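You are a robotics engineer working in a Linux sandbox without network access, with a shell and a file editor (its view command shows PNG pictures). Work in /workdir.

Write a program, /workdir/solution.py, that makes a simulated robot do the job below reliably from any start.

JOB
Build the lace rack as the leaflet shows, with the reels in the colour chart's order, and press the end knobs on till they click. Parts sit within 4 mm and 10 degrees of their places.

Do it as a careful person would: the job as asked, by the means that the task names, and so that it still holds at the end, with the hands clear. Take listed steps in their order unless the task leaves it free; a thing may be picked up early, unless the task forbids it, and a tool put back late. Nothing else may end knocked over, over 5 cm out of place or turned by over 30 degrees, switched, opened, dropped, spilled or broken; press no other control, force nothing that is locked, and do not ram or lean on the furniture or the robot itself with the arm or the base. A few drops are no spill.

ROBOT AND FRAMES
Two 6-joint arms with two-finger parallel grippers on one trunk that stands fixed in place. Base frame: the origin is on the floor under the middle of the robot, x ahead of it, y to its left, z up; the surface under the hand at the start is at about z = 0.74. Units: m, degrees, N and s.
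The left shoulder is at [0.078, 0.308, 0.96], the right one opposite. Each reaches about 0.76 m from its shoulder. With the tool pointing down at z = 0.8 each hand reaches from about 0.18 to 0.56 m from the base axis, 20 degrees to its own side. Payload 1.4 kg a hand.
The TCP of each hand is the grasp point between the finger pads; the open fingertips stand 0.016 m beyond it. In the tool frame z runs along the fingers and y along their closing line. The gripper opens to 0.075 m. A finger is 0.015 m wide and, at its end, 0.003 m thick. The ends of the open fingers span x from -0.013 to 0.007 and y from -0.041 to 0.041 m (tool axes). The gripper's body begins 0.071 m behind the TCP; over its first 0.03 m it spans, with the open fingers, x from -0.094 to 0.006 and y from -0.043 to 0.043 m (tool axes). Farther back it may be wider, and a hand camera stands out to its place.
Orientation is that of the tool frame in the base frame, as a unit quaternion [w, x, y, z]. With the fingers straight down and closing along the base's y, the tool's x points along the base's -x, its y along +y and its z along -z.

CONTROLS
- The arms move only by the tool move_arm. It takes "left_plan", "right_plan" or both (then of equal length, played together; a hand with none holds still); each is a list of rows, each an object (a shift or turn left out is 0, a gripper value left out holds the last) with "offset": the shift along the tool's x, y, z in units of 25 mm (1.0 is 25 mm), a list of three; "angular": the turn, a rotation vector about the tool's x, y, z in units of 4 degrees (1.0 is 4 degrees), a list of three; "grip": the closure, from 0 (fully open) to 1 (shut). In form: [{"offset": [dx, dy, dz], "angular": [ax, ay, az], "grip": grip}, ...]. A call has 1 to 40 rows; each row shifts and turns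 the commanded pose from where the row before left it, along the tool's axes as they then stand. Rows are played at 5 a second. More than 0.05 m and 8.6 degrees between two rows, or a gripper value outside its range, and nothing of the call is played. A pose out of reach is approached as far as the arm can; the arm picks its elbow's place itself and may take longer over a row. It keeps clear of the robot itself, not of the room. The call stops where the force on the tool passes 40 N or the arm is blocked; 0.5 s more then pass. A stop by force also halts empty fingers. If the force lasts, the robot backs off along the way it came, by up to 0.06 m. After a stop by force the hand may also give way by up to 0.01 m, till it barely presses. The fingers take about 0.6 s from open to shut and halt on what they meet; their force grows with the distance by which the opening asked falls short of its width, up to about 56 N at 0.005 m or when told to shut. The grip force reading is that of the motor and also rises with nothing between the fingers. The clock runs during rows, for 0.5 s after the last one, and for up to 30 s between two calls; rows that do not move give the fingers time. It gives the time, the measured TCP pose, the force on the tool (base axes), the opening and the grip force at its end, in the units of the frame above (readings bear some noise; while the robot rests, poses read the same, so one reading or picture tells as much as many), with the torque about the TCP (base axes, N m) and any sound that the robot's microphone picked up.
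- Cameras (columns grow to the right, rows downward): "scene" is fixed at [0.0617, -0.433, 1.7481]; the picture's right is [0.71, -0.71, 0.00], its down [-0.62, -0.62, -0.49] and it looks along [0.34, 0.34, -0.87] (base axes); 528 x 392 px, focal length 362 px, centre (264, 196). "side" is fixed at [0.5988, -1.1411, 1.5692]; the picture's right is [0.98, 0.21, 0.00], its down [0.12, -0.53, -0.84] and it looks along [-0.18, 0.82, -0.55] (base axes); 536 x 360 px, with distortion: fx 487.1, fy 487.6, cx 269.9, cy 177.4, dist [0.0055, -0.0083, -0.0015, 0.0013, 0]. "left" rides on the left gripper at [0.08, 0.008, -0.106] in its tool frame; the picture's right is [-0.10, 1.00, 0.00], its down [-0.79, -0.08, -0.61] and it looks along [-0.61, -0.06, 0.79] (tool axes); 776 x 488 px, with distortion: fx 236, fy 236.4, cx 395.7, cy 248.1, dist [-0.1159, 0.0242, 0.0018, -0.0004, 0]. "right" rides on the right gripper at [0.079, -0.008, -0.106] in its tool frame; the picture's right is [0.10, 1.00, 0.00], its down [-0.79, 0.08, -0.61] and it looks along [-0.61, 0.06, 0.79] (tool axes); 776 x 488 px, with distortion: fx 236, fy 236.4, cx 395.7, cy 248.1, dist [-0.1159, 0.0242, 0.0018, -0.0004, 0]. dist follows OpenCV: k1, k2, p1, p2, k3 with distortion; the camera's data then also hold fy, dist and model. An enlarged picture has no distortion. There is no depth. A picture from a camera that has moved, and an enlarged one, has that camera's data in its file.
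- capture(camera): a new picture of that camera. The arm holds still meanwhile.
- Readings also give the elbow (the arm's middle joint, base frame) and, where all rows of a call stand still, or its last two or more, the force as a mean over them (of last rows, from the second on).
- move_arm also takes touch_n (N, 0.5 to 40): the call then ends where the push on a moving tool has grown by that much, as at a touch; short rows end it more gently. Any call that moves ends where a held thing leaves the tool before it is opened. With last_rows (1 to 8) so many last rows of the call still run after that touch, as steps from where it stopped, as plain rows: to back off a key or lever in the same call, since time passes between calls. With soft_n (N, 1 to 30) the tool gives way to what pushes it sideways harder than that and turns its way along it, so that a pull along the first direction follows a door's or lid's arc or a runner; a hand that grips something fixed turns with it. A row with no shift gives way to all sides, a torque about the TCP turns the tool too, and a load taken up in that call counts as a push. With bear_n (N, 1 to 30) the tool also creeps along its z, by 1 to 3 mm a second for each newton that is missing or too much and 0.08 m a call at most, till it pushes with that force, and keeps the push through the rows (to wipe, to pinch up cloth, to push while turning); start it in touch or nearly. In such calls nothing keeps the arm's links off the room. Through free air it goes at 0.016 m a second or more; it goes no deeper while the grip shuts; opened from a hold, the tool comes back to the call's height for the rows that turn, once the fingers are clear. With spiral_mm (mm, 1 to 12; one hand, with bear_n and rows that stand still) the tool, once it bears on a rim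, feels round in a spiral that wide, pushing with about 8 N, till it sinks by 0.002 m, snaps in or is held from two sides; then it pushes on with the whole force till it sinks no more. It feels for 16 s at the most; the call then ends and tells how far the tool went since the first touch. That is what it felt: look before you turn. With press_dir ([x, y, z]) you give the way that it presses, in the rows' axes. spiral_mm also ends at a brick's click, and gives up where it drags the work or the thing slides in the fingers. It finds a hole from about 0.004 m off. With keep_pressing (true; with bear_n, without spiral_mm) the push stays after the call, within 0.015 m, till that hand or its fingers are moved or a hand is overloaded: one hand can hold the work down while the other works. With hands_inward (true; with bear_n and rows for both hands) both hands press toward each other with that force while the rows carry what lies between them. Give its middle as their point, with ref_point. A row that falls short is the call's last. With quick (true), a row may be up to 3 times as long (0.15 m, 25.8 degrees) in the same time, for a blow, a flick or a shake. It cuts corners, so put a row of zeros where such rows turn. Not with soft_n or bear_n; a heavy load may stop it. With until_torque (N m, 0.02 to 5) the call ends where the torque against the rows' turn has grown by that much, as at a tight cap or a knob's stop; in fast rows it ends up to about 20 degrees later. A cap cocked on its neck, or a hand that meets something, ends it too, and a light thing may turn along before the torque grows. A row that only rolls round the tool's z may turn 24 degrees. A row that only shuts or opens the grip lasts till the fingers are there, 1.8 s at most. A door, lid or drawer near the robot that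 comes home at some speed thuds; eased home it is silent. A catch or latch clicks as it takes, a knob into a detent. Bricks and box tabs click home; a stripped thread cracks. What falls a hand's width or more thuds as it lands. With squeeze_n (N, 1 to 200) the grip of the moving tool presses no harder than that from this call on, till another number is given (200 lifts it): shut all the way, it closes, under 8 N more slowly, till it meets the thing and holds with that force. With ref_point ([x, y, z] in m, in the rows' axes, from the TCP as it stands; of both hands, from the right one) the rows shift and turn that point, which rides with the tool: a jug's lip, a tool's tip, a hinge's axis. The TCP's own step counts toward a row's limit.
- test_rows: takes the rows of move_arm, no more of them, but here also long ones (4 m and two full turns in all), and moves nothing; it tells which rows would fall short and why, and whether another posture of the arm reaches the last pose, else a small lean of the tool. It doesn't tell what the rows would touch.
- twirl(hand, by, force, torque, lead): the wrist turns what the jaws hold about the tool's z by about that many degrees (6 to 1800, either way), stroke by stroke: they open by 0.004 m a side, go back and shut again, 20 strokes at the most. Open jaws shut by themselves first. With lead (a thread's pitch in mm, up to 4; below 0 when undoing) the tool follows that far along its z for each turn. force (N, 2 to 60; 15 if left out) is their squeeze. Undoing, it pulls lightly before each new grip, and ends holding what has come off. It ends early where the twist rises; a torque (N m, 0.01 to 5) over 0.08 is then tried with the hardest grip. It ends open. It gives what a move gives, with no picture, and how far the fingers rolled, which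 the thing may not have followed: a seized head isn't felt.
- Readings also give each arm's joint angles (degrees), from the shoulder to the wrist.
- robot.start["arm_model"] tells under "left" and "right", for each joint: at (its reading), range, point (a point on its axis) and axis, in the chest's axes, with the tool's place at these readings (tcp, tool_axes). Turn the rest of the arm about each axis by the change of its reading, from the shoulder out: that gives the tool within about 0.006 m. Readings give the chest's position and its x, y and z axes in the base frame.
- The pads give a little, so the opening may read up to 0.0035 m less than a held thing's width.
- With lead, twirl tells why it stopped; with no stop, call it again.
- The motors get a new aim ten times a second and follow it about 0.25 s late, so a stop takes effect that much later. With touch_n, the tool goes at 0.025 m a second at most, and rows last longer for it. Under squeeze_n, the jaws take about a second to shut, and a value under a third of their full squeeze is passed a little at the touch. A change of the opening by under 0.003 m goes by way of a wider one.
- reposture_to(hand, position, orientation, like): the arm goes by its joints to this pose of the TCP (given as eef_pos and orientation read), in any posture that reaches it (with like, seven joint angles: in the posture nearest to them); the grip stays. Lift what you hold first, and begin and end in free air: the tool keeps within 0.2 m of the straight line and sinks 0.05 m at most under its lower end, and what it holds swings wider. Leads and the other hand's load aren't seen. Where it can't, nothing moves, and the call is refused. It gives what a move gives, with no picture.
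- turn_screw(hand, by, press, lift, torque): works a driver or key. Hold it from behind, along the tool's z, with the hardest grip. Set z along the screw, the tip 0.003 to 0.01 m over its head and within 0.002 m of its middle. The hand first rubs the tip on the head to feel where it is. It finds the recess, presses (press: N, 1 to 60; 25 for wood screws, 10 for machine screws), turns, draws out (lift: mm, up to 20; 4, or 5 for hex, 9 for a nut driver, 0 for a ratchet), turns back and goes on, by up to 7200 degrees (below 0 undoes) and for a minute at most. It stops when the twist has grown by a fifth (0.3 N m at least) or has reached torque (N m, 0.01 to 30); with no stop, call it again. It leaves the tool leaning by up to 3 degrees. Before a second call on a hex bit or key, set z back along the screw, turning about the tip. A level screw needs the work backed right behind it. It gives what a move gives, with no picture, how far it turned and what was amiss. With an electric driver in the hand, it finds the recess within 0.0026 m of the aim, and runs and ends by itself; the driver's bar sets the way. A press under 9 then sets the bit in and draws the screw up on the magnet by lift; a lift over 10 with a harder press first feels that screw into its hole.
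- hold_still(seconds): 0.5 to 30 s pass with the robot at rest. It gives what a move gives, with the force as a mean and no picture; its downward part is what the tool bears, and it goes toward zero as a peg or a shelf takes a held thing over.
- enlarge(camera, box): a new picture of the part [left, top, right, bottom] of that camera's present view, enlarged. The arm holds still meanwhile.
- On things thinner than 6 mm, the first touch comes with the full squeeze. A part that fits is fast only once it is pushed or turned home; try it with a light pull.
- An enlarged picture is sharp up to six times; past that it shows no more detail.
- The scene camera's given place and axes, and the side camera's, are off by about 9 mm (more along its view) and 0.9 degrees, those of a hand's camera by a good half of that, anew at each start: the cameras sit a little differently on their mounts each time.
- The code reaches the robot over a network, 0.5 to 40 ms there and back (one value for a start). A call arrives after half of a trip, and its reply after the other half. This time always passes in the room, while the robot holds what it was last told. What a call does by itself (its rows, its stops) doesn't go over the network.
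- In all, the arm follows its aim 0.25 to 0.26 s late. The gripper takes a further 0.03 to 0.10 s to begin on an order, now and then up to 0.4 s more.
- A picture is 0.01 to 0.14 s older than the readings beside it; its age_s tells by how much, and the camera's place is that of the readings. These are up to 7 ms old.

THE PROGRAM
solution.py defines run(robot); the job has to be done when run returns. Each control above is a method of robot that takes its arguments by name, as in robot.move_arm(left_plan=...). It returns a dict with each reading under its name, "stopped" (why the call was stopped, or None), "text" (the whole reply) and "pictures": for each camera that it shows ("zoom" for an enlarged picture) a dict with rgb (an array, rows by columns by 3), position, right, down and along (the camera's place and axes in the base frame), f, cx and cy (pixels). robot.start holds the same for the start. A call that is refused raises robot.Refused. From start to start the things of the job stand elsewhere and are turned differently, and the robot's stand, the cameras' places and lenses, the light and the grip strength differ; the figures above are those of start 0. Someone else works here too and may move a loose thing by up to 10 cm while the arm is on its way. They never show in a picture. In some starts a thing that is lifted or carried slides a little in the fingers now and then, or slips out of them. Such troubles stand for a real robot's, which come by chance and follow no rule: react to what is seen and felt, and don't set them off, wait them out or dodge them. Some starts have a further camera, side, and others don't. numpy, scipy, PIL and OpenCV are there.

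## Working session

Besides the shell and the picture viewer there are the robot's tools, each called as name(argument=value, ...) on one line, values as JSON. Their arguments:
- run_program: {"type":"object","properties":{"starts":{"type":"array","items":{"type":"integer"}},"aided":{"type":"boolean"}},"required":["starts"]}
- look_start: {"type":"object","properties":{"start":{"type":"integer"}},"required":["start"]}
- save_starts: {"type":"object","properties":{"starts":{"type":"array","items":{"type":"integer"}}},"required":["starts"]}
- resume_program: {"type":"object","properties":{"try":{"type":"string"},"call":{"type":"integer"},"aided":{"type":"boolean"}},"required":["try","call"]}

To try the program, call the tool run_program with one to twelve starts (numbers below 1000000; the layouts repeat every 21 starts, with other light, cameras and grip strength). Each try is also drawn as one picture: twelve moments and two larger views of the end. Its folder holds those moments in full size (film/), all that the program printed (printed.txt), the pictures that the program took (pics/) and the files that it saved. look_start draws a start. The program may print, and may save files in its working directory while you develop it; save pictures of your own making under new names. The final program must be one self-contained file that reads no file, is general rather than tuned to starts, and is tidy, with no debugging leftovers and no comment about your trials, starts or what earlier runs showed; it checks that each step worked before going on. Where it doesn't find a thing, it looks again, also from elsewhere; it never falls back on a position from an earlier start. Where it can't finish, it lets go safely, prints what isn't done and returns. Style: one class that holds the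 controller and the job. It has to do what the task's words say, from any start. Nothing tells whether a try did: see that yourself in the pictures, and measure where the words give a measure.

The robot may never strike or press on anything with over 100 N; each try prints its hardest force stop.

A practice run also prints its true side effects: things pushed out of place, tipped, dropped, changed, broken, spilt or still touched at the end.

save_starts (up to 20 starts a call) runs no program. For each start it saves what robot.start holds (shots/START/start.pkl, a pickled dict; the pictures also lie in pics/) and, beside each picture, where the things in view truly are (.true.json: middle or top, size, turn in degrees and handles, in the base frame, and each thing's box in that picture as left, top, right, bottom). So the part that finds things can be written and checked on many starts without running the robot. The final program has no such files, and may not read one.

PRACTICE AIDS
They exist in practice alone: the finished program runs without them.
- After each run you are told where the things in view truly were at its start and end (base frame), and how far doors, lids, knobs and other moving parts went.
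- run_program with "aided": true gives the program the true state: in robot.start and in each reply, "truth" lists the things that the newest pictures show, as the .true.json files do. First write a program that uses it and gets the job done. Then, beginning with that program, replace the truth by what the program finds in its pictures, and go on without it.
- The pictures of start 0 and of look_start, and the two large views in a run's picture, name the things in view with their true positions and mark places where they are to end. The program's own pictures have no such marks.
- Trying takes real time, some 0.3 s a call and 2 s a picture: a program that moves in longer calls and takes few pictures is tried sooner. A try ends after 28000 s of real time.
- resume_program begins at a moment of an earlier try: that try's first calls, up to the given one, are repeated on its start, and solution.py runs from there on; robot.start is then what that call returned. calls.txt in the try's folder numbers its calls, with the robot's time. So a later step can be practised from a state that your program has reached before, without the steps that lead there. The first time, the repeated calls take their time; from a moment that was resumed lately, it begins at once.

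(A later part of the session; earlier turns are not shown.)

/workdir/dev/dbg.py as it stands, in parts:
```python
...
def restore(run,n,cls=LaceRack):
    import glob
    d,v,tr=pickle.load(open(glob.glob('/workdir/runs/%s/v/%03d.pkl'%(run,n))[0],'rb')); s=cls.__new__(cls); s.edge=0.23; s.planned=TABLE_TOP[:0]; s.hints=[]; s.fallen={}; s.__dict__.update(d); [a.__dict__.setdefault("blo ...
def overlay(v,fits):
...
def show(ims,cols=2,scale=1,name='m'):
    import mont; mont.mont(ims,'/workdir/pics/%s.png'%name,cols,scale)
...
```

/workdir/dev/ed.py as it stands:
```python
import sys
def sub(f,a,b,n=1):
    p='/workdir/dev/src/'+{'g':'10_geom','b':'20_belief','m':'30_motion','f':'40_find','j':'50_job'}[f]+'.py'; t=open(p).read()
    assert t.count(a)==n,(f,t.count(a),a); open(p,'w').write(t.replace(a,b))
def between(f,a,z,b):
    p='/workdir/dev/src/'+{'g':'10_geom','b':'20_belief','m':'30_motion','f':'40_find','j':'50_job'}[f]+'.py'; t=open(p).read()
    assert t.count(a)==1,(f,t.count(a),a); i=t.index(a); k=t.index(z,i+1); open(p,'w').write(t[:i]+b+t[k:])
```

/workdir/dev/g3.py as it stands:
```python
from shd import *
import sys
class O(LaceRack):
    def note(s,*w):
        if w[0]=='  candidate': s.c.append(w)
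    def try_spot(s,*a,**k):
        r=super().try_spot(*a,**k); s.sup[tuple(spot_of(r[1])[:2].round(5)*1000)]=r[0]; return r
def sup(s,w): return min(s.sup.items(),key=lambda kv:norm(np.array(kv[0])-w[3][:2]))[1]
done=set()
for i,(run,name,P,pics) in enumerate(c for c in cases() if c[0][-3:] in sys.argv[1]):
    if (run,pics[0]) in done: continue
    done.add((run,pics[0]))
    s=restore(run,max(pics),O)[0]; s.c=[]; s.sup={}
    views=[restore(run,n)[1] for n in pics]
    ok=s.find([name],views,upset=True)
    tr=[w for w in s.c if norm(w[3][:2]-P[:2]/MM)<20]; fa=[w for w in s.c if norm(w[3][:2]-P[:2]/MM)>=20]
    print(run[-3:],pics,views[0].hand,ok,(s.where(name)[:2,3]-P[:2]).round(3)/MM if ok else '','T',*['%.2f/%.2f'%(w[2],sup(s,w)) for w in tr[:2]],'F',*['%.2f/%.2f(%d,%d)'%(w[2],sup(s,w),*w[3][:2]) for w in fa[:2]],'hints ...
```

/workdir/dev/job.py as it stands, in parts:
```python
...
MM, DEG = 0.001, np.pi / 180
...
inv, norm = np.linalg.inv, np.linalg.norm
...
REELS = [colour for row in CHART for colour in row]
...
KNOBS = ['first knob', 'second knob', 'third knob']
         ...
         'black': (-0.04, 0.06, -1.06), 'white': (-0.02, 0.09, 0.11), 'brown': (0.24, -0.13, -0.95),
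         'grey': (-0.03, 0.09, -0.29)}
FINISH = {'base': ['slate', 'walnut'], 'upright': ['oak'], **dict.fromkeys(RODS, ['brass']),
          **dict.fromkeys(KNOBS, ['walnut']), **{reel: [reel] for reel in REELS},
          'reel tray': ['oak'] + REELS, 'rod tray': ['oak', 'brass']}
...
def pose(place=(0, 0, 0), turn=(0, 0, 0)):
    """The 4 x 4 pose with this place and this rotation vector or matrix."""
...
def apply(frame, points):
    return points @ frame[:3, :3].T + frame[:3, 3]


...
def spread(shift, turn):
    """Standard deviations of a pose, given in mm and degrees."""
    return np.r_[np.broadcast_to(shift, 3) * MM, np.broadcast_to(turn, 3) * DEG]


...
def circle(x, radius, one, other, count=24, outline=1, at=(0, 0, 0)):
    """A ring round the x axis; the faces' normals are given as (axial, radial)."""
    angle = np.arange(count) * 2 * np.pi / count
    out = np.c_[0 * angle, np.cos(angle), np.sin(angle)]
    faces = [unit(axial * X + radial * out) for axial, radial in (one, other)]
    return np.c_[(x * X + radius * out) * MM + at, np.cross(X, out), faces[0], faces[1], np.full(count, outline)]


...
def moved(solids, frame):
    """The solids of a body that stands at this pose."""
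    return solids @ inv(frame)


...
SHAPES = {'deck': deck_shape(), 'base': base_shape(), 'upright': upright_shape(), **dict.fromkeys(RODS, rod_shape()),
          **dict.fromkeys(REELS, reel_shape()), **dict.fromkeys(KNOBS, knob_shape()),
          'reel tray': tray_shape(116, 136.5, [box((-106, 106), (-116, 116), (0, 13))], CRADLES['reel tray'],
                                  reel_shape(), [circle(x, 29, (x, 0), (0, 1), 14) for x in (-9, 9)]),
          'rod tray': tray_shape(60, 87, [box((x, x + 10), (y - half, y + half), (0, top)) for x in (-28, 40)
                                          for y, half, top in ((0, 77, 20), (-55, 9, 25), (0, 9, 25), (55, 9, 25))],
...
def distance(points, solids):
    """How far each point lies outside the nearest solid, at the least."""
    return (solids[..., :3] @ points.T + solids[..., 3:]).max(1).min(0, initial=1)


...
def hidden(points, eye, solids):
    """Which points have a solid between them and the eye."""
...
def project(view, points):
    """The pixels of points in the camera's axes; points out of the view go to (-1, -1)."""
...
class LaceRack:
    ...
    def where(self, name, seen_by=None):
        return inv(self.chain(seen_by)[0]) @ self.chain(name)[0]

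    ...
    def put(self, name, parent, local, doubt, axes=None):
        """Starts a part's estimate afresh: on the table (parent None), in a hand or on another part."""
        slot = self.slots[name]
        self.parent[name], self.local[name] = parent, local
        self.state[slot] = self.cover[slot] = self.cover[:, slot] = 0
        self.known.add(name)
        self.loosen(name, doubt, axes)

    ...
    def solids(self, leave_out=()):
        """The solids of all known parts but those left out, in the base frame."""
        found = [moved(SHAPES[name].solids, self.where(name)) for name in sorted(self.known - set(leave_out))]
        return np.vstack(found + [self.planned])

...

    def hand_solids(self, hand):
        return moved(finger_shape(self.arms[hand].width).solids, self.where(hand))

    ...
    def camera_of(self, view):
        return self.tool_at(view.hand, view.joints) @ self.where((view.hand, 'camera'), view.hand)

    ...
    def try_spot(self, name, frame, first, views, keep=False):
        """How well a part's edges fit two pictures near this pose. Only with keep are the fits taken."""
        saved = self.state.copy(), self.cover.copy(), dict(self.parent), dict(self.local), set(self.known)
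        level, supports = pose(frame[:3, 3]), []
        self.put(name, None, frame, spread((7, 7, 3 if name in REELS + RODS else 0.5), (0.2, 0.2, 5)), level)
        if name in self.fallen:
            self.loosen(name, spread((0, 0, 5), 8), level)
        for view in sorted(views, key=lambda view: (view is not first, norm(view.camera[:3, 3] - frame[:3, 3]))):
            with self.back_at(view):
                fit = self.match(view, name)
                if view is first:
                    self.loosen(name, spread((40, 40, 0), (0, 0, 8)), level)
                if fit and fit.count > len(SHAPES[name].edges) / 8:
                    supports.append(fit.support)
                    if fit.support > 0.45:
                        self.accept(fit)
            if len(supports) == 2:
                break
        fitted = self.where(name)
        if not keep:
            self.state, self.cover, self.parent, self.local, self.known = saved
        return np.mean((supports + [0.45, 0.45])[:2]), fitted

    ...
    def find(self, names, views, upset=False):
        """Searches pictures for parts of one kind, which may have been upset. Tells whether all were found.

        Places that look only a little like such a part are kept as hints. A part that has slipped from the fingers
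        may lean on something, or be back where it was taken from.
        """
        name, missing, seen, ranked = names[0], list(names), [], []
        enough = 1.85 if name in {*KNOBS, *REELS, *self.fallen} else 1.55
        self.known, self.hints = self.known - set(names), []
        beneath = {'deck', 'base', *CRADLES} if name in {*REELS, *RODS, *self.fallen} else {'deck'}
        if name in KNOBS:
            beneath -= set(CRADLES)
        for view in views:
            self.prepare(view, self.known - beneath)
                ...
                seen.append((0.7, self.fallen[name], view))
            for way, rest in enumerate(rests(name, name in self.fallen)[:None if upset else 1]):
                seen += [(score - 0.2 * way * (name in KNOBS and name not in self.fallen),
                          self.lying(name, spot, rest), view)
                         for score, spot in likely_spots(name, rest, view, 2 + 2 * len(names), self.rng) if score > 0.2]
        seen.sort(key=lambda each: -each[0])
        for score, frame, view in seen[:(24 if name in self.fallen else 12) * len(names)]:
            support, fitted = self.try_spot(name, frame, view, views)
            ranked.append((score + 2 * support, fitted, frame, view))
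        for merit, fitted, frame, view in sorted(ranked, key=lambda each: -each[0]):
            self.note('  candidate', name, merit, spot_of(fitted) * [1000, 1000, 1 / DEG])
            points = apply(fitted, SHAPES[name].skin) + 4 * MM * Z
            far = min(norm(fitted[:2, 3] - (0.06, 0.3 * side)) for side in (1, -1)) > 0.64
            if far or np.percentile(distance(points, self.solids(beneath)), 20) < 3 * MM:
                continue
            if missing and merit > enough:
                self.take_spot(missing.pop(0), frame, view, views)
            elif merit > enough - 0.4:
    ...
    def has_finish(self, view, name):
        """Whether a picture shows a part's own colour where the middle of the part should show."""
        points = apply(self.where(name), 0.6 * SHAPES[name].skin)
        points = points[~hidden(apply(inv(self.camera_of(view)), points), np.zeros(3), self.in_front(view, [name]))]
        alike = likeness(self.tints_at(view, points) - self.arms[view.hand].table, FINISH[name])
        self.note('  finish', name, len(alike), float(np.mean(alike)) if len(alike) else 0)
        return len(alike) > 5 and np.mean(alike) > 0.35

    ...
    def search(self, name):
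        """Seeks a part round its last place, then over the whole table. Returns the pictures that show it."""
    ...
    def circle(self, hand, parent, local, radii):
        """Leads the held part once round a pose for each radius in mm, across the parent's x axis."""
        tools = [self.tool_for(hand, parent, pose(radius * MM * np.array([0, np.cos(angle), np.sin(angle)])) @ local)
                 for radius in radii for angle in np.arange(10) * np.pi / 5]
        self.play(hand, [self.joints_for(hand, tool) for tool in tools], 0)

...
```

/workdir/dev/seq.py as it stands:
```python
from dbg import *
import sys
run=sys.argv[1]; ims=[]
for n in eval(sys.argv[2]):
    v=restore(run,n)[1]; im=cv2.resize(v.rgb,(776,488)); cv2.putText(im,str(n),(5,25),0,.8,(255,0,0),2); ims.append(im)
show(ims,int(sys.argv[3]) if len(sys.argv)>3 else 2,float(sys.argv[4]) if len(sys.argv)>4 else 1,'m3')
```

```bash
cd /workdir/dev; grep -h "deck" ../runs/040_start{242,263,244}/trace.txt | cut -c1-130; sed -n 359,400p ../runs/040_start263/trace.txt | cut -c1-130; cat > g4.py <<'E'
from dbg import *
ims=[]
for run,n in (('040_start263',22),('040_start263',23),('040_start242',31),('040_start244',22)):
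    s,v,_=restore(run,n); im=v.rgb.copy()
    for p in project(v,apply(inv(s.camera_of(v))@s.where('deck'),SHAPES['deck'].edges[:,:3])): cv2.circle(im,(int(p[0]),int(p[1])),1,(0,255,0),-1)
    ims.append(im)
show(ims)
E
PYTHONPATH=.:$PYTHONPATH python3 g4.py
```

```text
   38  30    pic 7 left z1.0 deck n 66 sup 0.84 sur 1.5 fat 0.02 [15.4  0.5 -1.5 -0.1 -0.1 -0.7]
   38  30    pic 15 right z1.0 deck n 64 sup 0.90 sur 1.6 fat 0.01 [ 2.7  1.8 -0.3  0.3 -0.1  0.9]
   38  30    pic 5 left z1.0 deck n 42 sup 0.50 sur 0.6 fat 0.01 [ 3.5 -0.  -0.3  0.  -0.1  0. ]
   38  30    pic 13 right z1.0 deck n 29 sup 0.87 sur 1.8 fat -0.04 [-9.6 -0.4  1.1  0.   0.2  0.2]
   38  30 deck [171.1   0.  857.3]
   38  30    pic 7 left z1.0 deck n 66 sup 0.92 sur 1.4 fat 0.02 [15.8  0.3 -1.6 -0.1 -0.1 -0.4]
   38  30    pic 15 right z1.0 deck n 64 sup 0.94 sur 1.2 fat 0.01 [ 2.8  1.2 -0.4  0.3 -0.1  0.6]
   38  30    pic 5 left z1.0 deck n 40 sup 0.63 sur 1.5 fat -0.03 [-8.  -0.3  0.8 -0.   0.2 -0. ]
   38  30    pic 13 right z1.0 deck n 27 sup 0.96 sur 1.4 fat -0.03 [-7.1  0.   1.3  0.   0.2  0.2]
   38  30 deck [170.2   0.  857.2]
   38  30    pic 7 left z1.0 deck n 63 sup 0.85 sur 0.4 fat 0.01 [ 4.9  0.1 -0.5 -0.  -0.  -0.1]
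   38  30    pic 15 right z1.0 deck n 65 sup 0.97 sur 1.0 fat 0.01 [ 2.4  1.  -0.4  0.2 -0.1  0.5]
   38  30    pic 5 left z1.0 deck n 29 sup 0.50 sur 0.5 fat 0.01 [ 1.4 -0.4 -0.2  0.  -0.   0.2]
   38  30    pic 13 right z1.0 deck n 35 sup 0.42 sur 0.5 fat -0.00 [-0.3 -0.7  0.2  0.   0.   0.2]
   38  30 deck [166.5   0.  858. ]
   78  49   >> ['head pan, tilt: [13.8, 63.5]']
   81  50   >> ['head pan, tilt: [13.8, 63.5]']
   84  52   >> ['head pan, tilt: [13.8, 63.5]']
   87  54   >> ['head pan, tilt: [13.8, 63.5]']
   92  56   >> ['head pan, tilt: [13.8, 63.5]']
   92  56    pic 24 right z1.0 first knob n 83 sup 0.43 sur 1.1 fat 0.07 [ 1.7 -8.2 -1.4  0.2  0.1 -0.2]
   92  56    pic 23 right first knob not in view
   92  56    pic 22 right z1.0 first knob n 81 sup 0.47 sur 1.0 fat 0.28 [ -1.3 -12.1  34.1   0.   -0.1   0.1]
   92  56    pic 24 right z1.0 first knob n 83 sup 0.40 sur 2.3 fat 0.14 [  4.2 -14.5  -8.2   0.2   0.3  -0.3]
   92  56    pic 23 right first knob not in view
   92  56    pic 22 right z1.0 first knob n 79 sup 0.41 sur 1.3 fat 0.22 [-1.7 20.4 46.   0.  -0.1  0.1]
   92  56    pic 24 right z1.0 first knob n 76 sup 0.43 sur 1.3 fat 0.09 [ 0.1  9.6 -2.1  0.2 -0.  -1.2]
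   92  56    pic 23 right first knob not in view
   92  56    pic 22 right z1.0 first knob n 76 sup 0.39 sur 0.8 fat 0.16 [19.5  5.7  0.4 -0.  -0.   6.2]
   92  56    pic 24 right z1.0 first knob n 71 sup 0.28 sur 0.8 fat 0.09 [-0.   2.2  6.1  0.1 -0.1  0. ]
   92  56    pic 23 right z1.0 first knob n 88 sup 0.22 sur 0.5 fat 0.00 [  0.  -12.5  16.8   0.    0.    0. ]
   92  56    pic 23 right z1.0 first knob n 39 sup 0.34 sur 0.8 fat -0.00 [ 0.5  4.3  4.2 -0.1 -0.   0.1]
   92  56    pic 24 right first knob not in view
   92  56    pic 22 right z1.0 first knob n 13 sup 0.85 sur 0.4 fat -0.01 [  0.    8.4 -14.7   0.    0.    0. ]
   92  56    pic 24 right z1.0 first knob n 76 sup 0.35 sur 0.3 fat 0.14 [0.9 1.8 0.2 0.  0.  1. ]
   92  56    pic 23 right first knob not in view
   92  56    pic 22 right z1.0 first knob n 76 sup 0.46 sur 0.9 fat 0.12 [  8.7 -10.8   0.2   0.    0.   -7.9]
   92  56    pic 23 right z1.0 first knob n 79 sup 0.35 sur 1.0 fat -0.03 [ 0.1 -7.   2.6  0.  -0.  -0. ]
   92  56    pic 24 right z1.0 first knob n 84 sup 0.26 sur 0.6 fat -0.02 [  0.  -13.2 -19.7   0.   -0.   -0. ]
   92  56    pic 24 right z1.0 first knob n 90 sup 0.52 sur 0.7 fat -0.19 [ 0.1  1.7 -4.7  0.   0.1  0.1]
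   92  56    pic 22 right z1.0 first knob n 38 sup 0.15 sur 1.5 fat 0.06 [-0.5 -5.  -0.8 -0.1  0.1 -0.2]
   92  56    pic 23 right z1.0 first knob n 68 sup 0.29 sur 1.0 fat -0.04 [ 4.3  5.3 -0.1  0.  -0.   2.1]
   92  56    pic 24 right z1.0 first knob n 78 sup 0.20 sur 0.5 fat -0.04 [ -3.8 -19.7  -0.   -0.    0.    1.8]
   92  56    pic 23 right first knob not in view
   92  56    pic 24 right first knob not in view
   92  56    pic 22 right z1.0 first knob n 18 sup 0.83 sur 0.7 fat 0.00 [-7.9  8.5 -0.   0.  -0.  -5.9]
   92  56    pic 24 right z1.0 first knob n 63 sup 0.40 sur 1.1 fat 0.05 [-1.5  5.7  0.1  0.   0.   3.6]
   92  56    pic 23 right z1.0 first knob n 78 sup 0.16 sur 1.4 fat 0.02 [-14.4 -44.5   0.   -0.   -0.    7.7]
   92  56    pic 23 right z1.0 first knob n 78 sup 0.47 sur 1.5 fat -0.18 [ 3.8 -2.5 -0.3 -0.   0.1 -6.5]
   92  56    pic 22 right z1.0 first knob n 38 sup 0.29 sur 1.4 fat 0.00 [ 0.7  4.   0.3  0.2 -0.   0.4]
   92  56   candidate first knob 1.4121 [ 655.6  -95.5 -109.9]
   92  56   candidate first knob 1.3714 [ 316.4 -389.7   94.1]
   92  56   candidate first knob 1.2398 [662.7 -55.8 -36.3]
   92  56   candidate first knob 1.1930 [636.5 -67.9 113.5]
   92  56   candidate first knob 1.1235 [ 331.5 -377.5   46.8]
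   92  56   candidate first knob 1.0494 [ 642.5  -50.5 -164.6]
   92  56   candidate first knob 0.8809 [ 186.9  -62.6 -156.1]
```

View /workdir/pics/m.png

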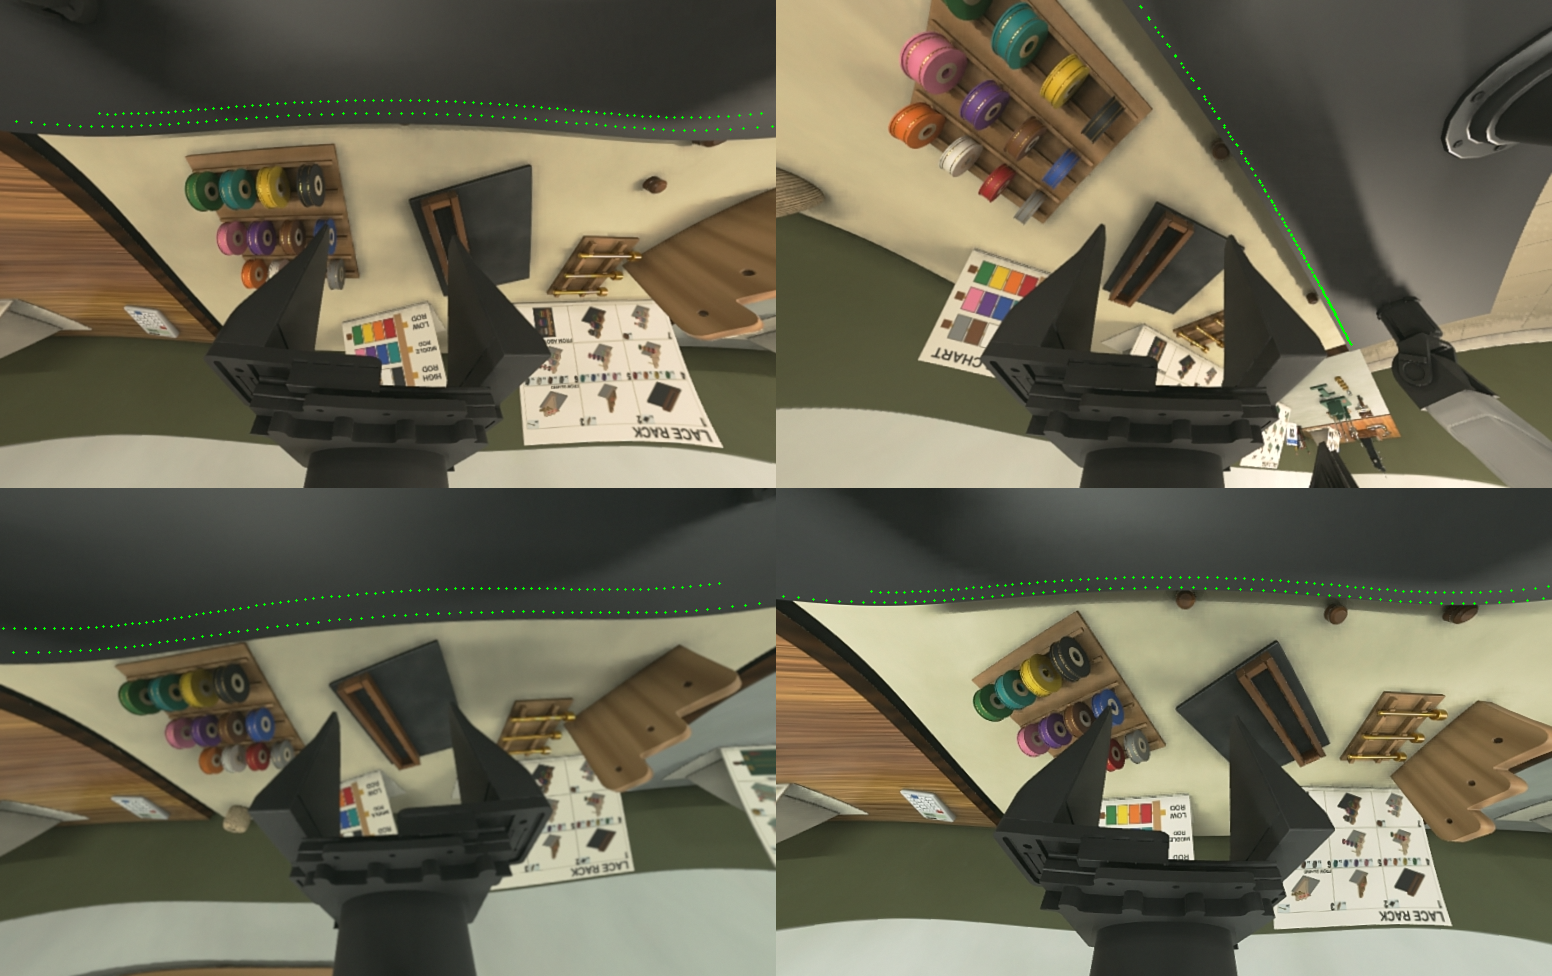

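```bash
cd /workdir/dev; python3 - <<'E'
from ed import *
sub('g',"'grey': (-0.03, 0.09, -0.29)}","'grey': (-0.03, 0.09, -0.29), 'walnut in shade': (0.17, -0.11, -1.25)}")
sub('g',"""          **dict.fromkeys(KNOBS, ['walnut']), **{reel: [reel] for reel in REELS},""","""          **dict.fromkeys(KNOBS, ['walnut', 'walnut in shade']), **{reel: [reel] for reel in REELS},""")
sub('f',"- self.arms[view.hand].table, FINISH[name])\n        self.note('  finish'","- self.arms[view.hand].table, FINISH[name][:1])\n        self.note('  finish'")
sub('f',"""        for view in sorted(views, key=lambda view: (view is not first, norm(view.camera[:3, 3] - frame[:3, 3]))):
""","""        deck = moved(SHAPES['deck'].solids, pose(15 * MM * X) @ self.where('deck'))
        views = [view for view in views if view is first or not hidden(frame[None, :3, 3], view.camera[:3, 3], deck)]
        for view in sorted(views, key=lambda view: (view is not first, norm(view.camera[:3, 3] - frame[:3, 3]))):
""")
E
python3 build.py check; export PYTHONPATH=.:$PYTHONPATH; (python3 g3.py 242,244,248,269 > /tmp/a & python3 g3.py 263,265 > /tmp/b; wait); cat /tmp/a /tmp/b
```

```text
242 [29, 30, 31] left False  T 1.46/0.45 1.32/0.39 F 2.02/0.74(468,435) 1.64/0.65(471,437) hints 1
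242 [32, 33, 34, 35] left False  T 1.64/0.53 1.61/0.54 F 1.84/0.58(194,354) 1.76/0.58(194,354) hints 6
242 [36, 37, 38] left False  T F 1.67/0.50(192,356) 1.46/0.47(192,356) hints 3
242 [39, 40, 41, 42] right True [  1. 275.] T 1.63/0.53 1.57/0.53 F 1.87/0.65(194,360) 1.48/0.55(713,-193) hints 2
242 [43, 44, 45] right False  T F 1.35/0.38(614,305) 1.32/0.35(648,-68) hints 0
242 [46, 47, 48, 49] left True [  1. 269.] T 1.68/0.55 1.66/0.56 F 1.91/0.64(193,354) 1.88/0.63(193,354) hints 2
242 [50, 51, 52, 53] right False  T 1.67/0.56 1.26/0.45 F 1.38/0.50(711,-198) 1.36/0.39(712,-185) hints 1
242 [54, 55, 56] left False  T 1.40/0.40 1.33/0.36 F 1.24/0.47(192,353) 1.02/0.34(377,378) hints 0
244 [22, 23, 24] right False  T 1.82/0.60 1.80/0.63 F 1.72/0.76(201,135) 1.62/0.64(653,-118) hints 4
244 [25, 26, 27, 28] left False  T 1.71/0.57 1.63/0.58 F 1.64/0.52(652,235) 1.61/0.49(656,235) hints 5
244 [29, 30, 31] left False  T F 1.49/0.48(610,236) 1.42/0.42(657,201) hints 1
244 [32, 33, 34] right True [1. 0.] T 2.10/0.73 2.02/0.74 F 1.61/0.57(197,133) 1.55/0.64(198,135) hints 0
244 [40, 41, 42] left False  T 1.84/0.63 1.82/0.64 F 1.74/0.69(197,131) 1.69/0.69(197,131) hints 3
248 [25, 26, 27] right True [1. 3.] T 1.95/0.67 1.85/0.62 F 1.28/0.42(598,-255) 1.15/0.47(609,-255) hints 0
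248 [33, 34, 35] left True [-1. -1.] T 1.91/0.64 1.79/0.62 F 1.72/0.62(188,-67) 1.61/0.60(186,-68) hints 0
269 [28, 29, 30] left True [ 68. 184.] T 2.01/0.65 1.90/0.66 F 2.17/0.72(261,269) 2.15/0.72(261,269) hints 3
263 [22, 23, 24] right False  T 1.60/0.53 1.49/0.48 F 1.41/0.44(637,-66) 1.32/0.47(667,-94) hints 2
263 [25, 26, 27, 28] left False  T 1.70/0.59 1.66/0.58 F 1.56/0.52(654,299) 1.52/0.49(656,299) hints 5
263 [29, 30, 31] left False  T F 1.60/0.50(674,424) 1.55/0.50(696,303) hints 3
263 [32, 33, 34] left False  T F 1.57/0.49(605,292) 1.56/0.54(612,292) hints 2
263 [35, 36, 37, 38] right False  T 1.67/0.57 1.16/0.38 F 1.79/0.71(634,-71) 1.75/0.58(630,-72) hints 3
263 [39, 40, 41] right False  T F 1.44/0.41(641,-68) 1.43/0.38(720,-193) hints 0
263 [42, 43, 44] right False  T 1.52/0.49 1.46/0.44 F 1.21/0.40(452,-155) 1.15/0.44(480,-160) hints 2
263 [45, 46, 47, 48] left False  T 1.73/0.64 F 1.61/0.48(660,278) 1.51/0.47(628,433) hints 4
263 [49, 50, 51, 52] right False  T 1.63/0.56 1.60/0.56 F 1.56/0.57(715,-182) 1.50/0.48(655,-142) hints 3
263 [53, 54, 55] right False  T 1.35/0.43 1.27/0.48 F 1.30/0.43(478,-161) 1.26/0.44(480,-160) hints 0
263 [61, 62, 63] left False  T 1.62/0.51 1.55/0.49 F 1.68/0.69(451,419) 1.63/0.63(188,-71) hints 2
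263 [64, 65, 66, 67] left False  T 1.80/0.62 1.75/0.63 F 1.57/0.52(652,299) 1.56/0.52(652,299) hints 6
263 [68, 69, 70] left False  T F 1.46/0.50(635,292) 1.46/0.46(612,272) hints 2
263 [71, 72, 73, 74] right False  T 1.75/0.59 1.74/0.59 F 1.65/0.62(717,-192) 1.62/0.49(631,-71) hints 3
263 [75, 76, 77] right False  T F 1.38/0.41(612,309) 1.36/0.39(633,-73) hints 0
263 [78, 79, 80] left False  T 1.62/0.50 1.52/0.45 F 1.67/0.61(187,-69) 1.39/0.53(186,-71) hints 2
263 [81, 82, 83, 84] left False  T 1.79/0.59 1.69/0.58 F 1.43/0.46(613,293) 1.42/0.43(662,276) hints 2
263 [85, 86, 87, 88] right True [-0.  2.] T 2.03/0.70 1.54/0.56 F 1.67/0.61(718,-192) 1.65/0.61(719,-192) hints 0
263 [89, 90, 91] left False  T 1.66/0.51 1.53/0.46 F 1.49/0.58(188,-69) 1.27/0.50(187,-70) hints 2
265 [22, 23, 24] right False  T 1.79/0.57 1.71/0.57 F 1.66/0.69(200,134) 1.29/0.40(651,-114) hints 3
265 [25, 26, 27, 28] left False  T 1.84/0.64 1.76/0.64 F 1.61/0.55(608,234) 1.60/0.52(651,235) hints 5
265 [29, 30, 31] right True [-1. -0.] T 1.89/0.66 1.87/0.62 F 1.47/0.54(197,133) 1.39/0.54(197,134) hints 0
265 [32, 33, 34] left False  T F 1.53/0.52(608,236) 1.50/0.45(682,366) hints 3
265 [35, 36, 37] left False  T F 1.49/0.47(610,236) 1.46/0.43(694,385) hints 1
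265 [38, 39, 40, 41] right True [ 2. -0.] T 1.98/0.72 1.95/0.70 F 1.66/0.49(774,-252) 1.65/0.58(780,-252) hints 0
265 [47, 48, 49] left True [-1. -1.] T 2.02/0.69 1.95/0.69 F 1.93/0.78(198,131) 1.14/0.45(186,-66) hints 0
```

```bash
cd /workdir/dev; for r in ../runs/040_*; do grep -B2 -H "PLANTED" $r/trace.txt | grep "pic" | cut -c9-135 | sed 's/.trace.txt//'; done; sed -n 340,356p ../runs/040_start242/trace.txt | cut -c1-130;  sed -n 300,345p ../runs/040_start269/trace.txt | grep -v "z1.0\|candid" | cut -c1-130 | sed -n '1,4p;$p'; python3 seq.py 040_start263 "(17,21,56,60)" 2 .6
```

```text
040_start242-   90  59    pic 27 left z1.6 second knob n 65 sup 0.71 sur 0.8 fat -0.18 [-1.7 -0.4 -0.4 -0.1 -0.9  2.1
040_start242-   96  64    pic 28 left z4.6 second knob n 80 sup 0.65 sur 1.2 fat 0.29 [-0.3 -0.2  3.9 -0.   0.  -0.4]
040_start244-   71  41    pic 20 left z1.0 first knob n 68 sup 0.74 sur 0.6 fat 0.05 [-2.2  0.5  0.7  0.   1.3 -1.1]
040_start244-   77  46    pic 21 left z4.4 first knob n 82 sup 0.64 sur 1.6 fat 0.28 [-0.2 -0.2  6.2 -0.1  0.   0.3]
040_start244-  160  93    pic 38 left z1.8 second knob n 65 sup 0.66 sur 0.6 fat -0.09 [-0.5 -0.  -0.1 -0.2 -0.2  1.1
040_start244-  167  98    pic 39 left z4.5 second knob n 86 sup 0.74 sur 2.0 fat 0.20 [-0.1  0.8  6.9  0.1  0.2  0.3]
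040_start248-  102  60    pic 23 left z1.5 first knob n 64 sup 0.70 sur 0.7 fat -0.03 [-2.2  0.8  0.1  0.1  0.6 -1.9]
040_start248-  108  65    pic 24 left z4.6 first knob n 80 sup 0.62 sur 1.6 fat 0.43 [-0.6  2.4  6.  -0.1  0.1 -0.2]
040_start248-  143  86    pic 31 left z1.5 second knob n 61 sup 0.71 sur 0.7 fat -0.18 [-2.1 -0.6 -0.3 -0.1  0.   1.4
040_start248-  150  91    pic 32 left z4.6 second knob n 80 sup 0.70 sur 1.4 fat 0.24 [-0.1  2.8  3.2  0.1  0.1  0.3]
040_start265-   70  41    pic 20 left z1.0 first knob n 69 sup 0.68 sur 0.7 fat 0.01 [-2.6 -0.8  0.7 -0.   0.8  1.1]
040_start265-   76  46    pic 21 left z4.4 first knob n 84 sup 0.61 sur 1.7 fat 0.34 [ 0.   2.6  6.7 -0.2 -0.   0.2]
040_start265-  188 111    pic 45 left z1.6 second knob n 58 sup 0.75 sur 0.6 fat -0.12 [-2.3 -0.2 -0.6  0.  -0.9 -0. 
040_start265-  194 116    pic 46 left z4.5 second knob n 80 sup 0.74 sur 1.3 fat 0.16 [0.  0.1 4.3 0.1 0.1 0.3]
040_start269-  112  69    pic 26 left z1.6 second knob n 62 sup 0.70 sur 1.0 fat -0.05 [ 1.2 -1.   0.3 -0.2 -4.  -7. 
040_start269-  118  74    pic 27 left z4.5 second knob n 78 sup 0.75 sur 1.3 fat 0.22 [-0.   2.4  4.6  0.   0.   0.2]
   62  40   candidate third knob 1.5299 [649.5 296.5 106.2]
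   62  40   candidate third knob 1.4449 [662.6 265.3 147.1]
   62  40   candidate third knob 1.4397 [659.1 262.3 153.4]
   62  40   candidate third knob 1.3201 [ 702.8  472.7 -151.7]
   62  40   candidate third knob 1.2148 [391.9 280.6 -25.7]
   62  40   candidate third knob 1.1498 [538.6 335.5 -17.4]
   62  40   candidate third knob 0.9597 [670.5 448.3 -23. ]
   62  40 PICK first knob left 0.9944
   69  43    pic 21 left z4.4 first knob n 86 sup 0.63 sur 1.5 fat 0.34 [-1.4 -1.1 -3.   0.4  0.5  0.3]
   71  45    pic 22 left z4.8 first knob n 56 sup 0.06 sur 1.0 fat -0.13 [ 0.5 -0.5 -1.6  0.   0.   0. ]
   71  45    pic 22 left z4.8 first knob n 56 sup 0.09 sur 1.2 fat 0.08 [-0.2 -5.1 -5.7  0.  -0.   0.1]
   71  45   LOOK WIDER first knob
   71  46    pic 23 left z4.8 first knob n 56 sup 0.11 sur 1.0 fat 0.07 [-0.2 -4.2 -4.7  0.  -0.1  0. ]
   71  46    pic 23 left z4.8 first knob n 78 sup 0.10 sur 1.1 fat -0.01 [ 0.3 -8.2 -4.6  0.   0.1 -0.1]
   71  46 TROUBLE first knob the first knob is not where it was
   77  48 PICK second knob left 0.9782
   81  51    pic 24 left z4.8 second knob n 86 sup 0.71 sur 1.1 fat -0.03 [-0.5  2.   1.6  0.  -0.1  0.4]
   38  30 WAY 13 [311.3   7.  174.1] [ 410.   10. -105.]
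   38  30 DRAG left 13 13
   56  36 at grasp base [-0.2 -0.5  0.1  0.  -0.2  0.1]
   59  38   dragged [19.3  3.3 11.8] [5.6 0.1 2.2] 6.7063 [ 0.  -0.   2.4 -0.2 -0.7 -0. ] [-12.4, 6.7, -12.1] 0.0528 [-47789.7  52
   93  56 TROUBLE first knob the first knob is not where it was
```

View /workdir/pics/m3.png

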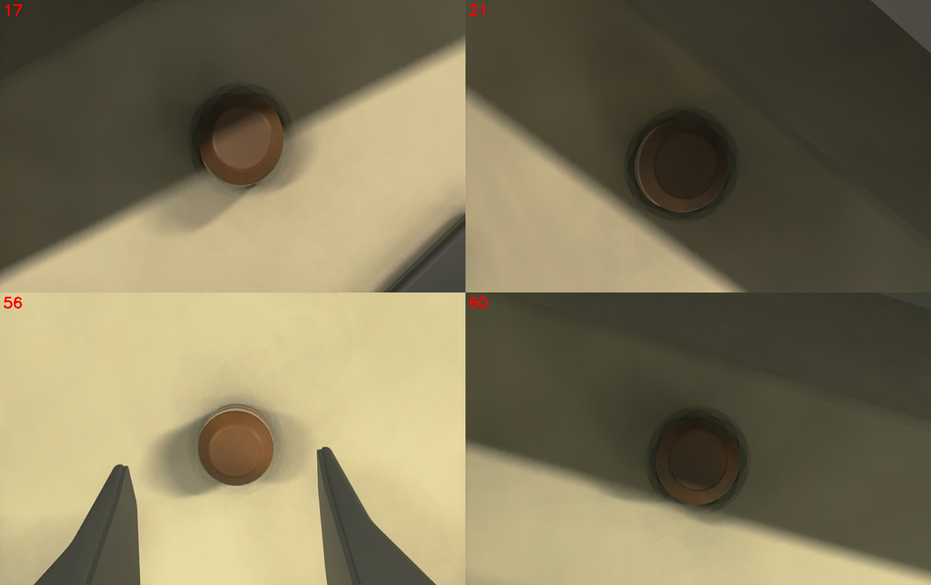

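```bash
cd /workdir/dev; python3 - <<'E'
from ed import *
sub('f',"""            ranked.append((score + 2 * support, fitted, frame, view))
""","""            shaded = name in KNOBS and distance(fitted[None, :3, 3] + 60 * MM * Z, self.deck())[0] < 40 * MM
            ranked.append((score + 2 * support + 0.3 * shaded, fitted, frame, view))
""")
sub('f',"""        deck = moved(SHAPES['deck'].solids, pose(15 * MM * X) @ self.where('deck'))
""","""        deck = moved(self.deck(), pose(15 * MM * X))
""")
sub('b',"""    def hand_solids(self, hand):""","""    def deck(self):
        return moved(SHAPES['deck'].solids, self.where('deck'))

    def hand_solids(self, hand):""")
sub('f',"""        may lean on something, or be back where it was taken from.
""","""        may lean on something, or be back where it was taken from. In the shade of the deck a knob shows less well.
""")
E
python3 build.py check; cat > g5.py <<'E'
from dbg import *
import sys,os,re
KN=eval(re.search(r'KN=(\{.*\})',open('mock.py').read())[1])
class O(LaceRack):
    def note(s,*w):
        if w[0]=='  candidate': s.c.append(w)
runs=[r for r in sorted(os.listdir('/workdir/runs')) if r>='022' and os.path.exists('/workdir/runs/%s/v/017.pkl'%r)]
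for run in runs[int(sys.argv[1])::2]:
    st=int(run.split('start')[1]); s=restore(run,17,O)[0]; s.c=[]
    views=[v for v in (restore(run,n)[1] for n in range(1,17)) if v.fx<300]
    s.find(KNOBS,views,upset=True); K=np.array(KN.get(st%21,[[0,0]]))
    s.known-=set(KNOBS); S=s.solids(['deck'])
    c=[w for w in s.c if distance(np.array([[*w[3][:2]*MM,.748]]),S)[0]>.008 and min(norm(w[3][:2]-(60,300*k)) for k in(1,-1))<640]
    tr=[max([w[2] for w in c if norm(w[3][:2]-k)<25],default=0) for k in K]
    fa=[w for w in c if norm(w[3][:2]-K,axis=1).min()>=25]
    print(run[:3],st%21,'T',*['%.2f'%t for t in tr],'| near',*['%.2f(%d,%d)'%(w[2],*w[3][:2]) for w in fa if w[3][0]<240][:2],'| far',*['%.2f(%d,%d)'%(w[2],*w[3][:2]) for w in fa if w[3][0]>=240][:2],flush=True)
E
export PYTHONPATH=.:$PYTHONPATH; time (python3 g5.py 0 > /tmp/a & python3 g5.py 1 > /tmp/b; wait); cat /tmp/a /tmp/b | sort -k2 -n
```

```text
Traceback (most recent call last):
  File "/workdir/dev/g5.py", line 11, in <module>
    s.find(KNOBS,views,upset=True); K=np.array(KN.get(st%21,[[0,0]]))
    ~~~~~~^^^^^^^^^^^^^^^^^^^^^^^^
  File "/workdir/dev/job.py", line 1238, in find
    support, fitted = self.try_spot(name, frame, view, views)
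                      ~~~~~~~~~~~~~^^^^^^^^^^^^^^^^^^^^^^^^^^
  File "/workdir/dev/job.py", line 1179, in try_spot
    deck = moved(self.deck(), pose(15 * MM * X))
                 ~~~~~~~~~^^
  File "/workdir/dev/job.py", line 812, in deck
    return moved(SHAPES['deck'].solids, self.where('deck'))
                                        ~~~~~~~~~~^^^^^^^^
  File "/workdir/dev/job.py", line 738, in where
    return inv(self.chain(seen_by)[0]) @ self.chain(name)[0]
                                         ~~~~~~~~~~^^^^^^
  File "/workdir/dev/job.py", line 725, in chain
    parent, local = (self.parent[name], self.local[name]) if name in SHAPES else (name[0], self.arms[name[0]].mount)
                     ~~~~~~~~~~~^^^^^^
KeyError: 'deck'
Traceback (most recent call last):
  File "/workdir/dev/g5.py", line 11, in <module>
    s.find(KNOBS,views,upset=True); K=np.array(KN.get(st%21,[[0,0]]))
    ~~~~~~^^^^^^^^^^^^^^^^^^^^^^^^
  File "/workdir/dev/job.py", line 1238, in find
    support, fitted = self.try_spot(name, frame, view, views)
                      ~~~~~~~~~~~~~^^^^^^^^^^^^^^^^^^^^^^^^^^
  File "/workdir/dev/job.py", line 1179, in try_spot
    deck = moved(self.deck(), pose(15 * MM * X))
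                 ~~~~~~~~~^^
  File "/workdir/dev/job.py", line 812, in deck
    return moved(SHAPES['deck'].solids, self.where('deck'))
                                        ~~~~~~~~~~^^^^^^^^
  File "/workdir/dev/job.py", line 738, in where
    return inv(self.chain(seen_by)[0]) @ self.chain(name)[0]
                                         ~~~~~~~~~~^^^^^^
  File "/workdir/dev/job.py", line 725, in chain
    parent, local = (self.parent[name], self.local[name]) if name in SHAPES else (name[0], self.arms[name[0]].mount)
                     ~~~~~~~~~~~^^^^^^
KeyError: 'deck'

real	0m2.057s
user	0m3.538s
sys	0m0.422s
```

```bash
cd /workdir/dev; python3 - <<'E'
t=open('g5.py').read()
t=t.replace("    views=[v","""    for k in SHAPES:
        if k not in s.slots: n=len(s.state); s.slots[k]=slice(n,n+6); s.state=np.r_[s.state,np.zeros(6)]; s.cover=np.pad(s.cover,(0,6))
    if 'deck' not in s.parent: s.put('deck',None,pose(.005*X),spread(1,1))
    views=[v""")
open('g5.py','w').write(t)
E
export PYTHONPATH=.:$PYTHONPATH OMP_NUM_THREADS=1; time (python3 g5.py 0 > /tmp/a & python3 g5.py 1 > /tmp/b; wait); cat /tmp/a /tmp/b | sort -k2 -n
```

```text
022 0 T 2.32 2.10 0.00 | near 1.40(220,-220) 1.22(237,752) | far 1.46(674,-128)
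022 1 T 2.13 1.91 1.94 | near | far 1.38(689,190) 1.34(695,342)
022 2 T 2.32 2.34 2.15 | near 1.24(159,721) 1.22(219,721) | far 1.57(689,201) 1.53(633,207)
023 2 T 2.23 2.27 2.11 | near 1.18(163,713) | far 1.51(690,201) 1.44(689,201)
024 2 T 2.23 2.31 2.01 | near | far 1.51(690,196) 1.42(686,-250)
022 4 T 1.87 1.86 1.79 | near 1.07(219,-209) 1.04(212,54) | far 1.40(667,-130) 1.22(673,-124)
022 5 T 2.44 2.01 2.11 | near 1.23(222,-179) 0.95(221,-267) | far
022 6 T 2.10 1.97 1.93 | near 0.99(200,-509) 0.93(202,-567) | far 1.09(253,-565) 0.97(406,-519)
022 7 T 2.42 2.14 2.08 | near 1.25(192,701) | far 1.58(681,283) 1.54(678,283)
022 8 T 2.22 2.11 1.95 | near 1.14(192,770) | far 1.35(669,143) 1.29(698,288)
023 8 T 2.14 2.12 2.01 | near 1.14(182,757) | far 1.32(699,289) 1.30(678,143)
022 9 T 2.34 2.08 2.11 | near 1.19(177,661) 1.02(207,660) | far 1.58(642,274) 1.50(670,116)
023 9 T 2.25 2.08 2.08 | near 1.12(164,663) | far 1.43(671,114) 1.40(668,110)
024 9 T 2.30 2.09 2.03 | near 1.11(152,659) | far 1.50(669,113) 1.44(663,115)
022 10 T 2.26 2.19 2.10 | near 1.24(211,-231) 1.03(210,-288) | far 1.44(634,-320) 1.34(245,658)
023 10 T 2.23 2.19 2.16 | near 1.46(199,-25) | far 1.51(631,-321) 1.35(655,-328)
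022 11 T 2.17 1.91 2.13 | near | far 1.64(628,279) 1.63(654,295)
023 11 T 2.16 2.08 2.23 | near 0.99(221,754) | far 1.70(653,296) 1.68(659,298)
024 11 T 2.21 2.47 2.28 | near 1.11(226,754) | far 1.68(654,296) 1.65(636,-71)
040 11 T 2.06 2.47 2.21 | near 1.04(210,758) | far 1.64(653,297) 1.57(656,297)
040 11 T 2.14 2.47 2.31 | near 1.07(213,755) | far 1.65(636,-71) 1.63(652,296)
022 12 T 2.09 1.97 1.98 | near 1.07(216,-525) 1.06(227,26) | far 1.17(268,-451) 1.06(269,-356)
024 12 T 2.24 2.13 2.06 | near 1.06(223,-521) 0.99(230,40) | far 1.10(271,-354) 1.05(258,-216)
023 13 T 2.13 2.28 2.30 | near 1.06(192,759) | far 1.56(657,235) 1.56(654,235)
040 13 T 2.12 2.37 2.28 | near 1.09(195,760) 1.06(194,760) | far 1.61(657,233) 1.51(657,233)
040 13 T 2.24 2.32 2.00 | near 1.11(196,755) | far 1.60(655,235) 1.59(658,235)
023 14 T 2.24 2.16 2.13 | near 1.09(188,-504) | far 1.48(669,318) 1.47(669,318)
023 15 T 2.26 2.15 1.99 | near 1.31(227,-213) 1.13(215,716) | far
023 16 T 2.17 2.21 2.15 | near 1.13(228,-231) 1.07(225,-177) | far 0.74(482,-551)
023 17 T 2.28 2.20 2.28 | near | far 1.48(634,257) 1.46(633,257)
040 17 T 2.24 2.27 2.24 | near 1.05(215,749) | far 1.49(643,256) 1.44(636,257)
040 17 T 2.27 2.22 2.21 | near 1.13(219,760) | far 1.56(638,258) 1.43(632,113)
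023 18 T 2.17 2.02 2.01 | near 1.30(222,-239) 0.97(219,-294) | far 1.18(252,655) 1.06(507,656)
023 19 T 2.22 2.10 2.04 | near 1.00(220,-23) 0.98(225,-238) | far 1.37(647,284) 1.30(576,337)
real	0m57.973s
user	1m51.934s
sys	0m1.403s
```

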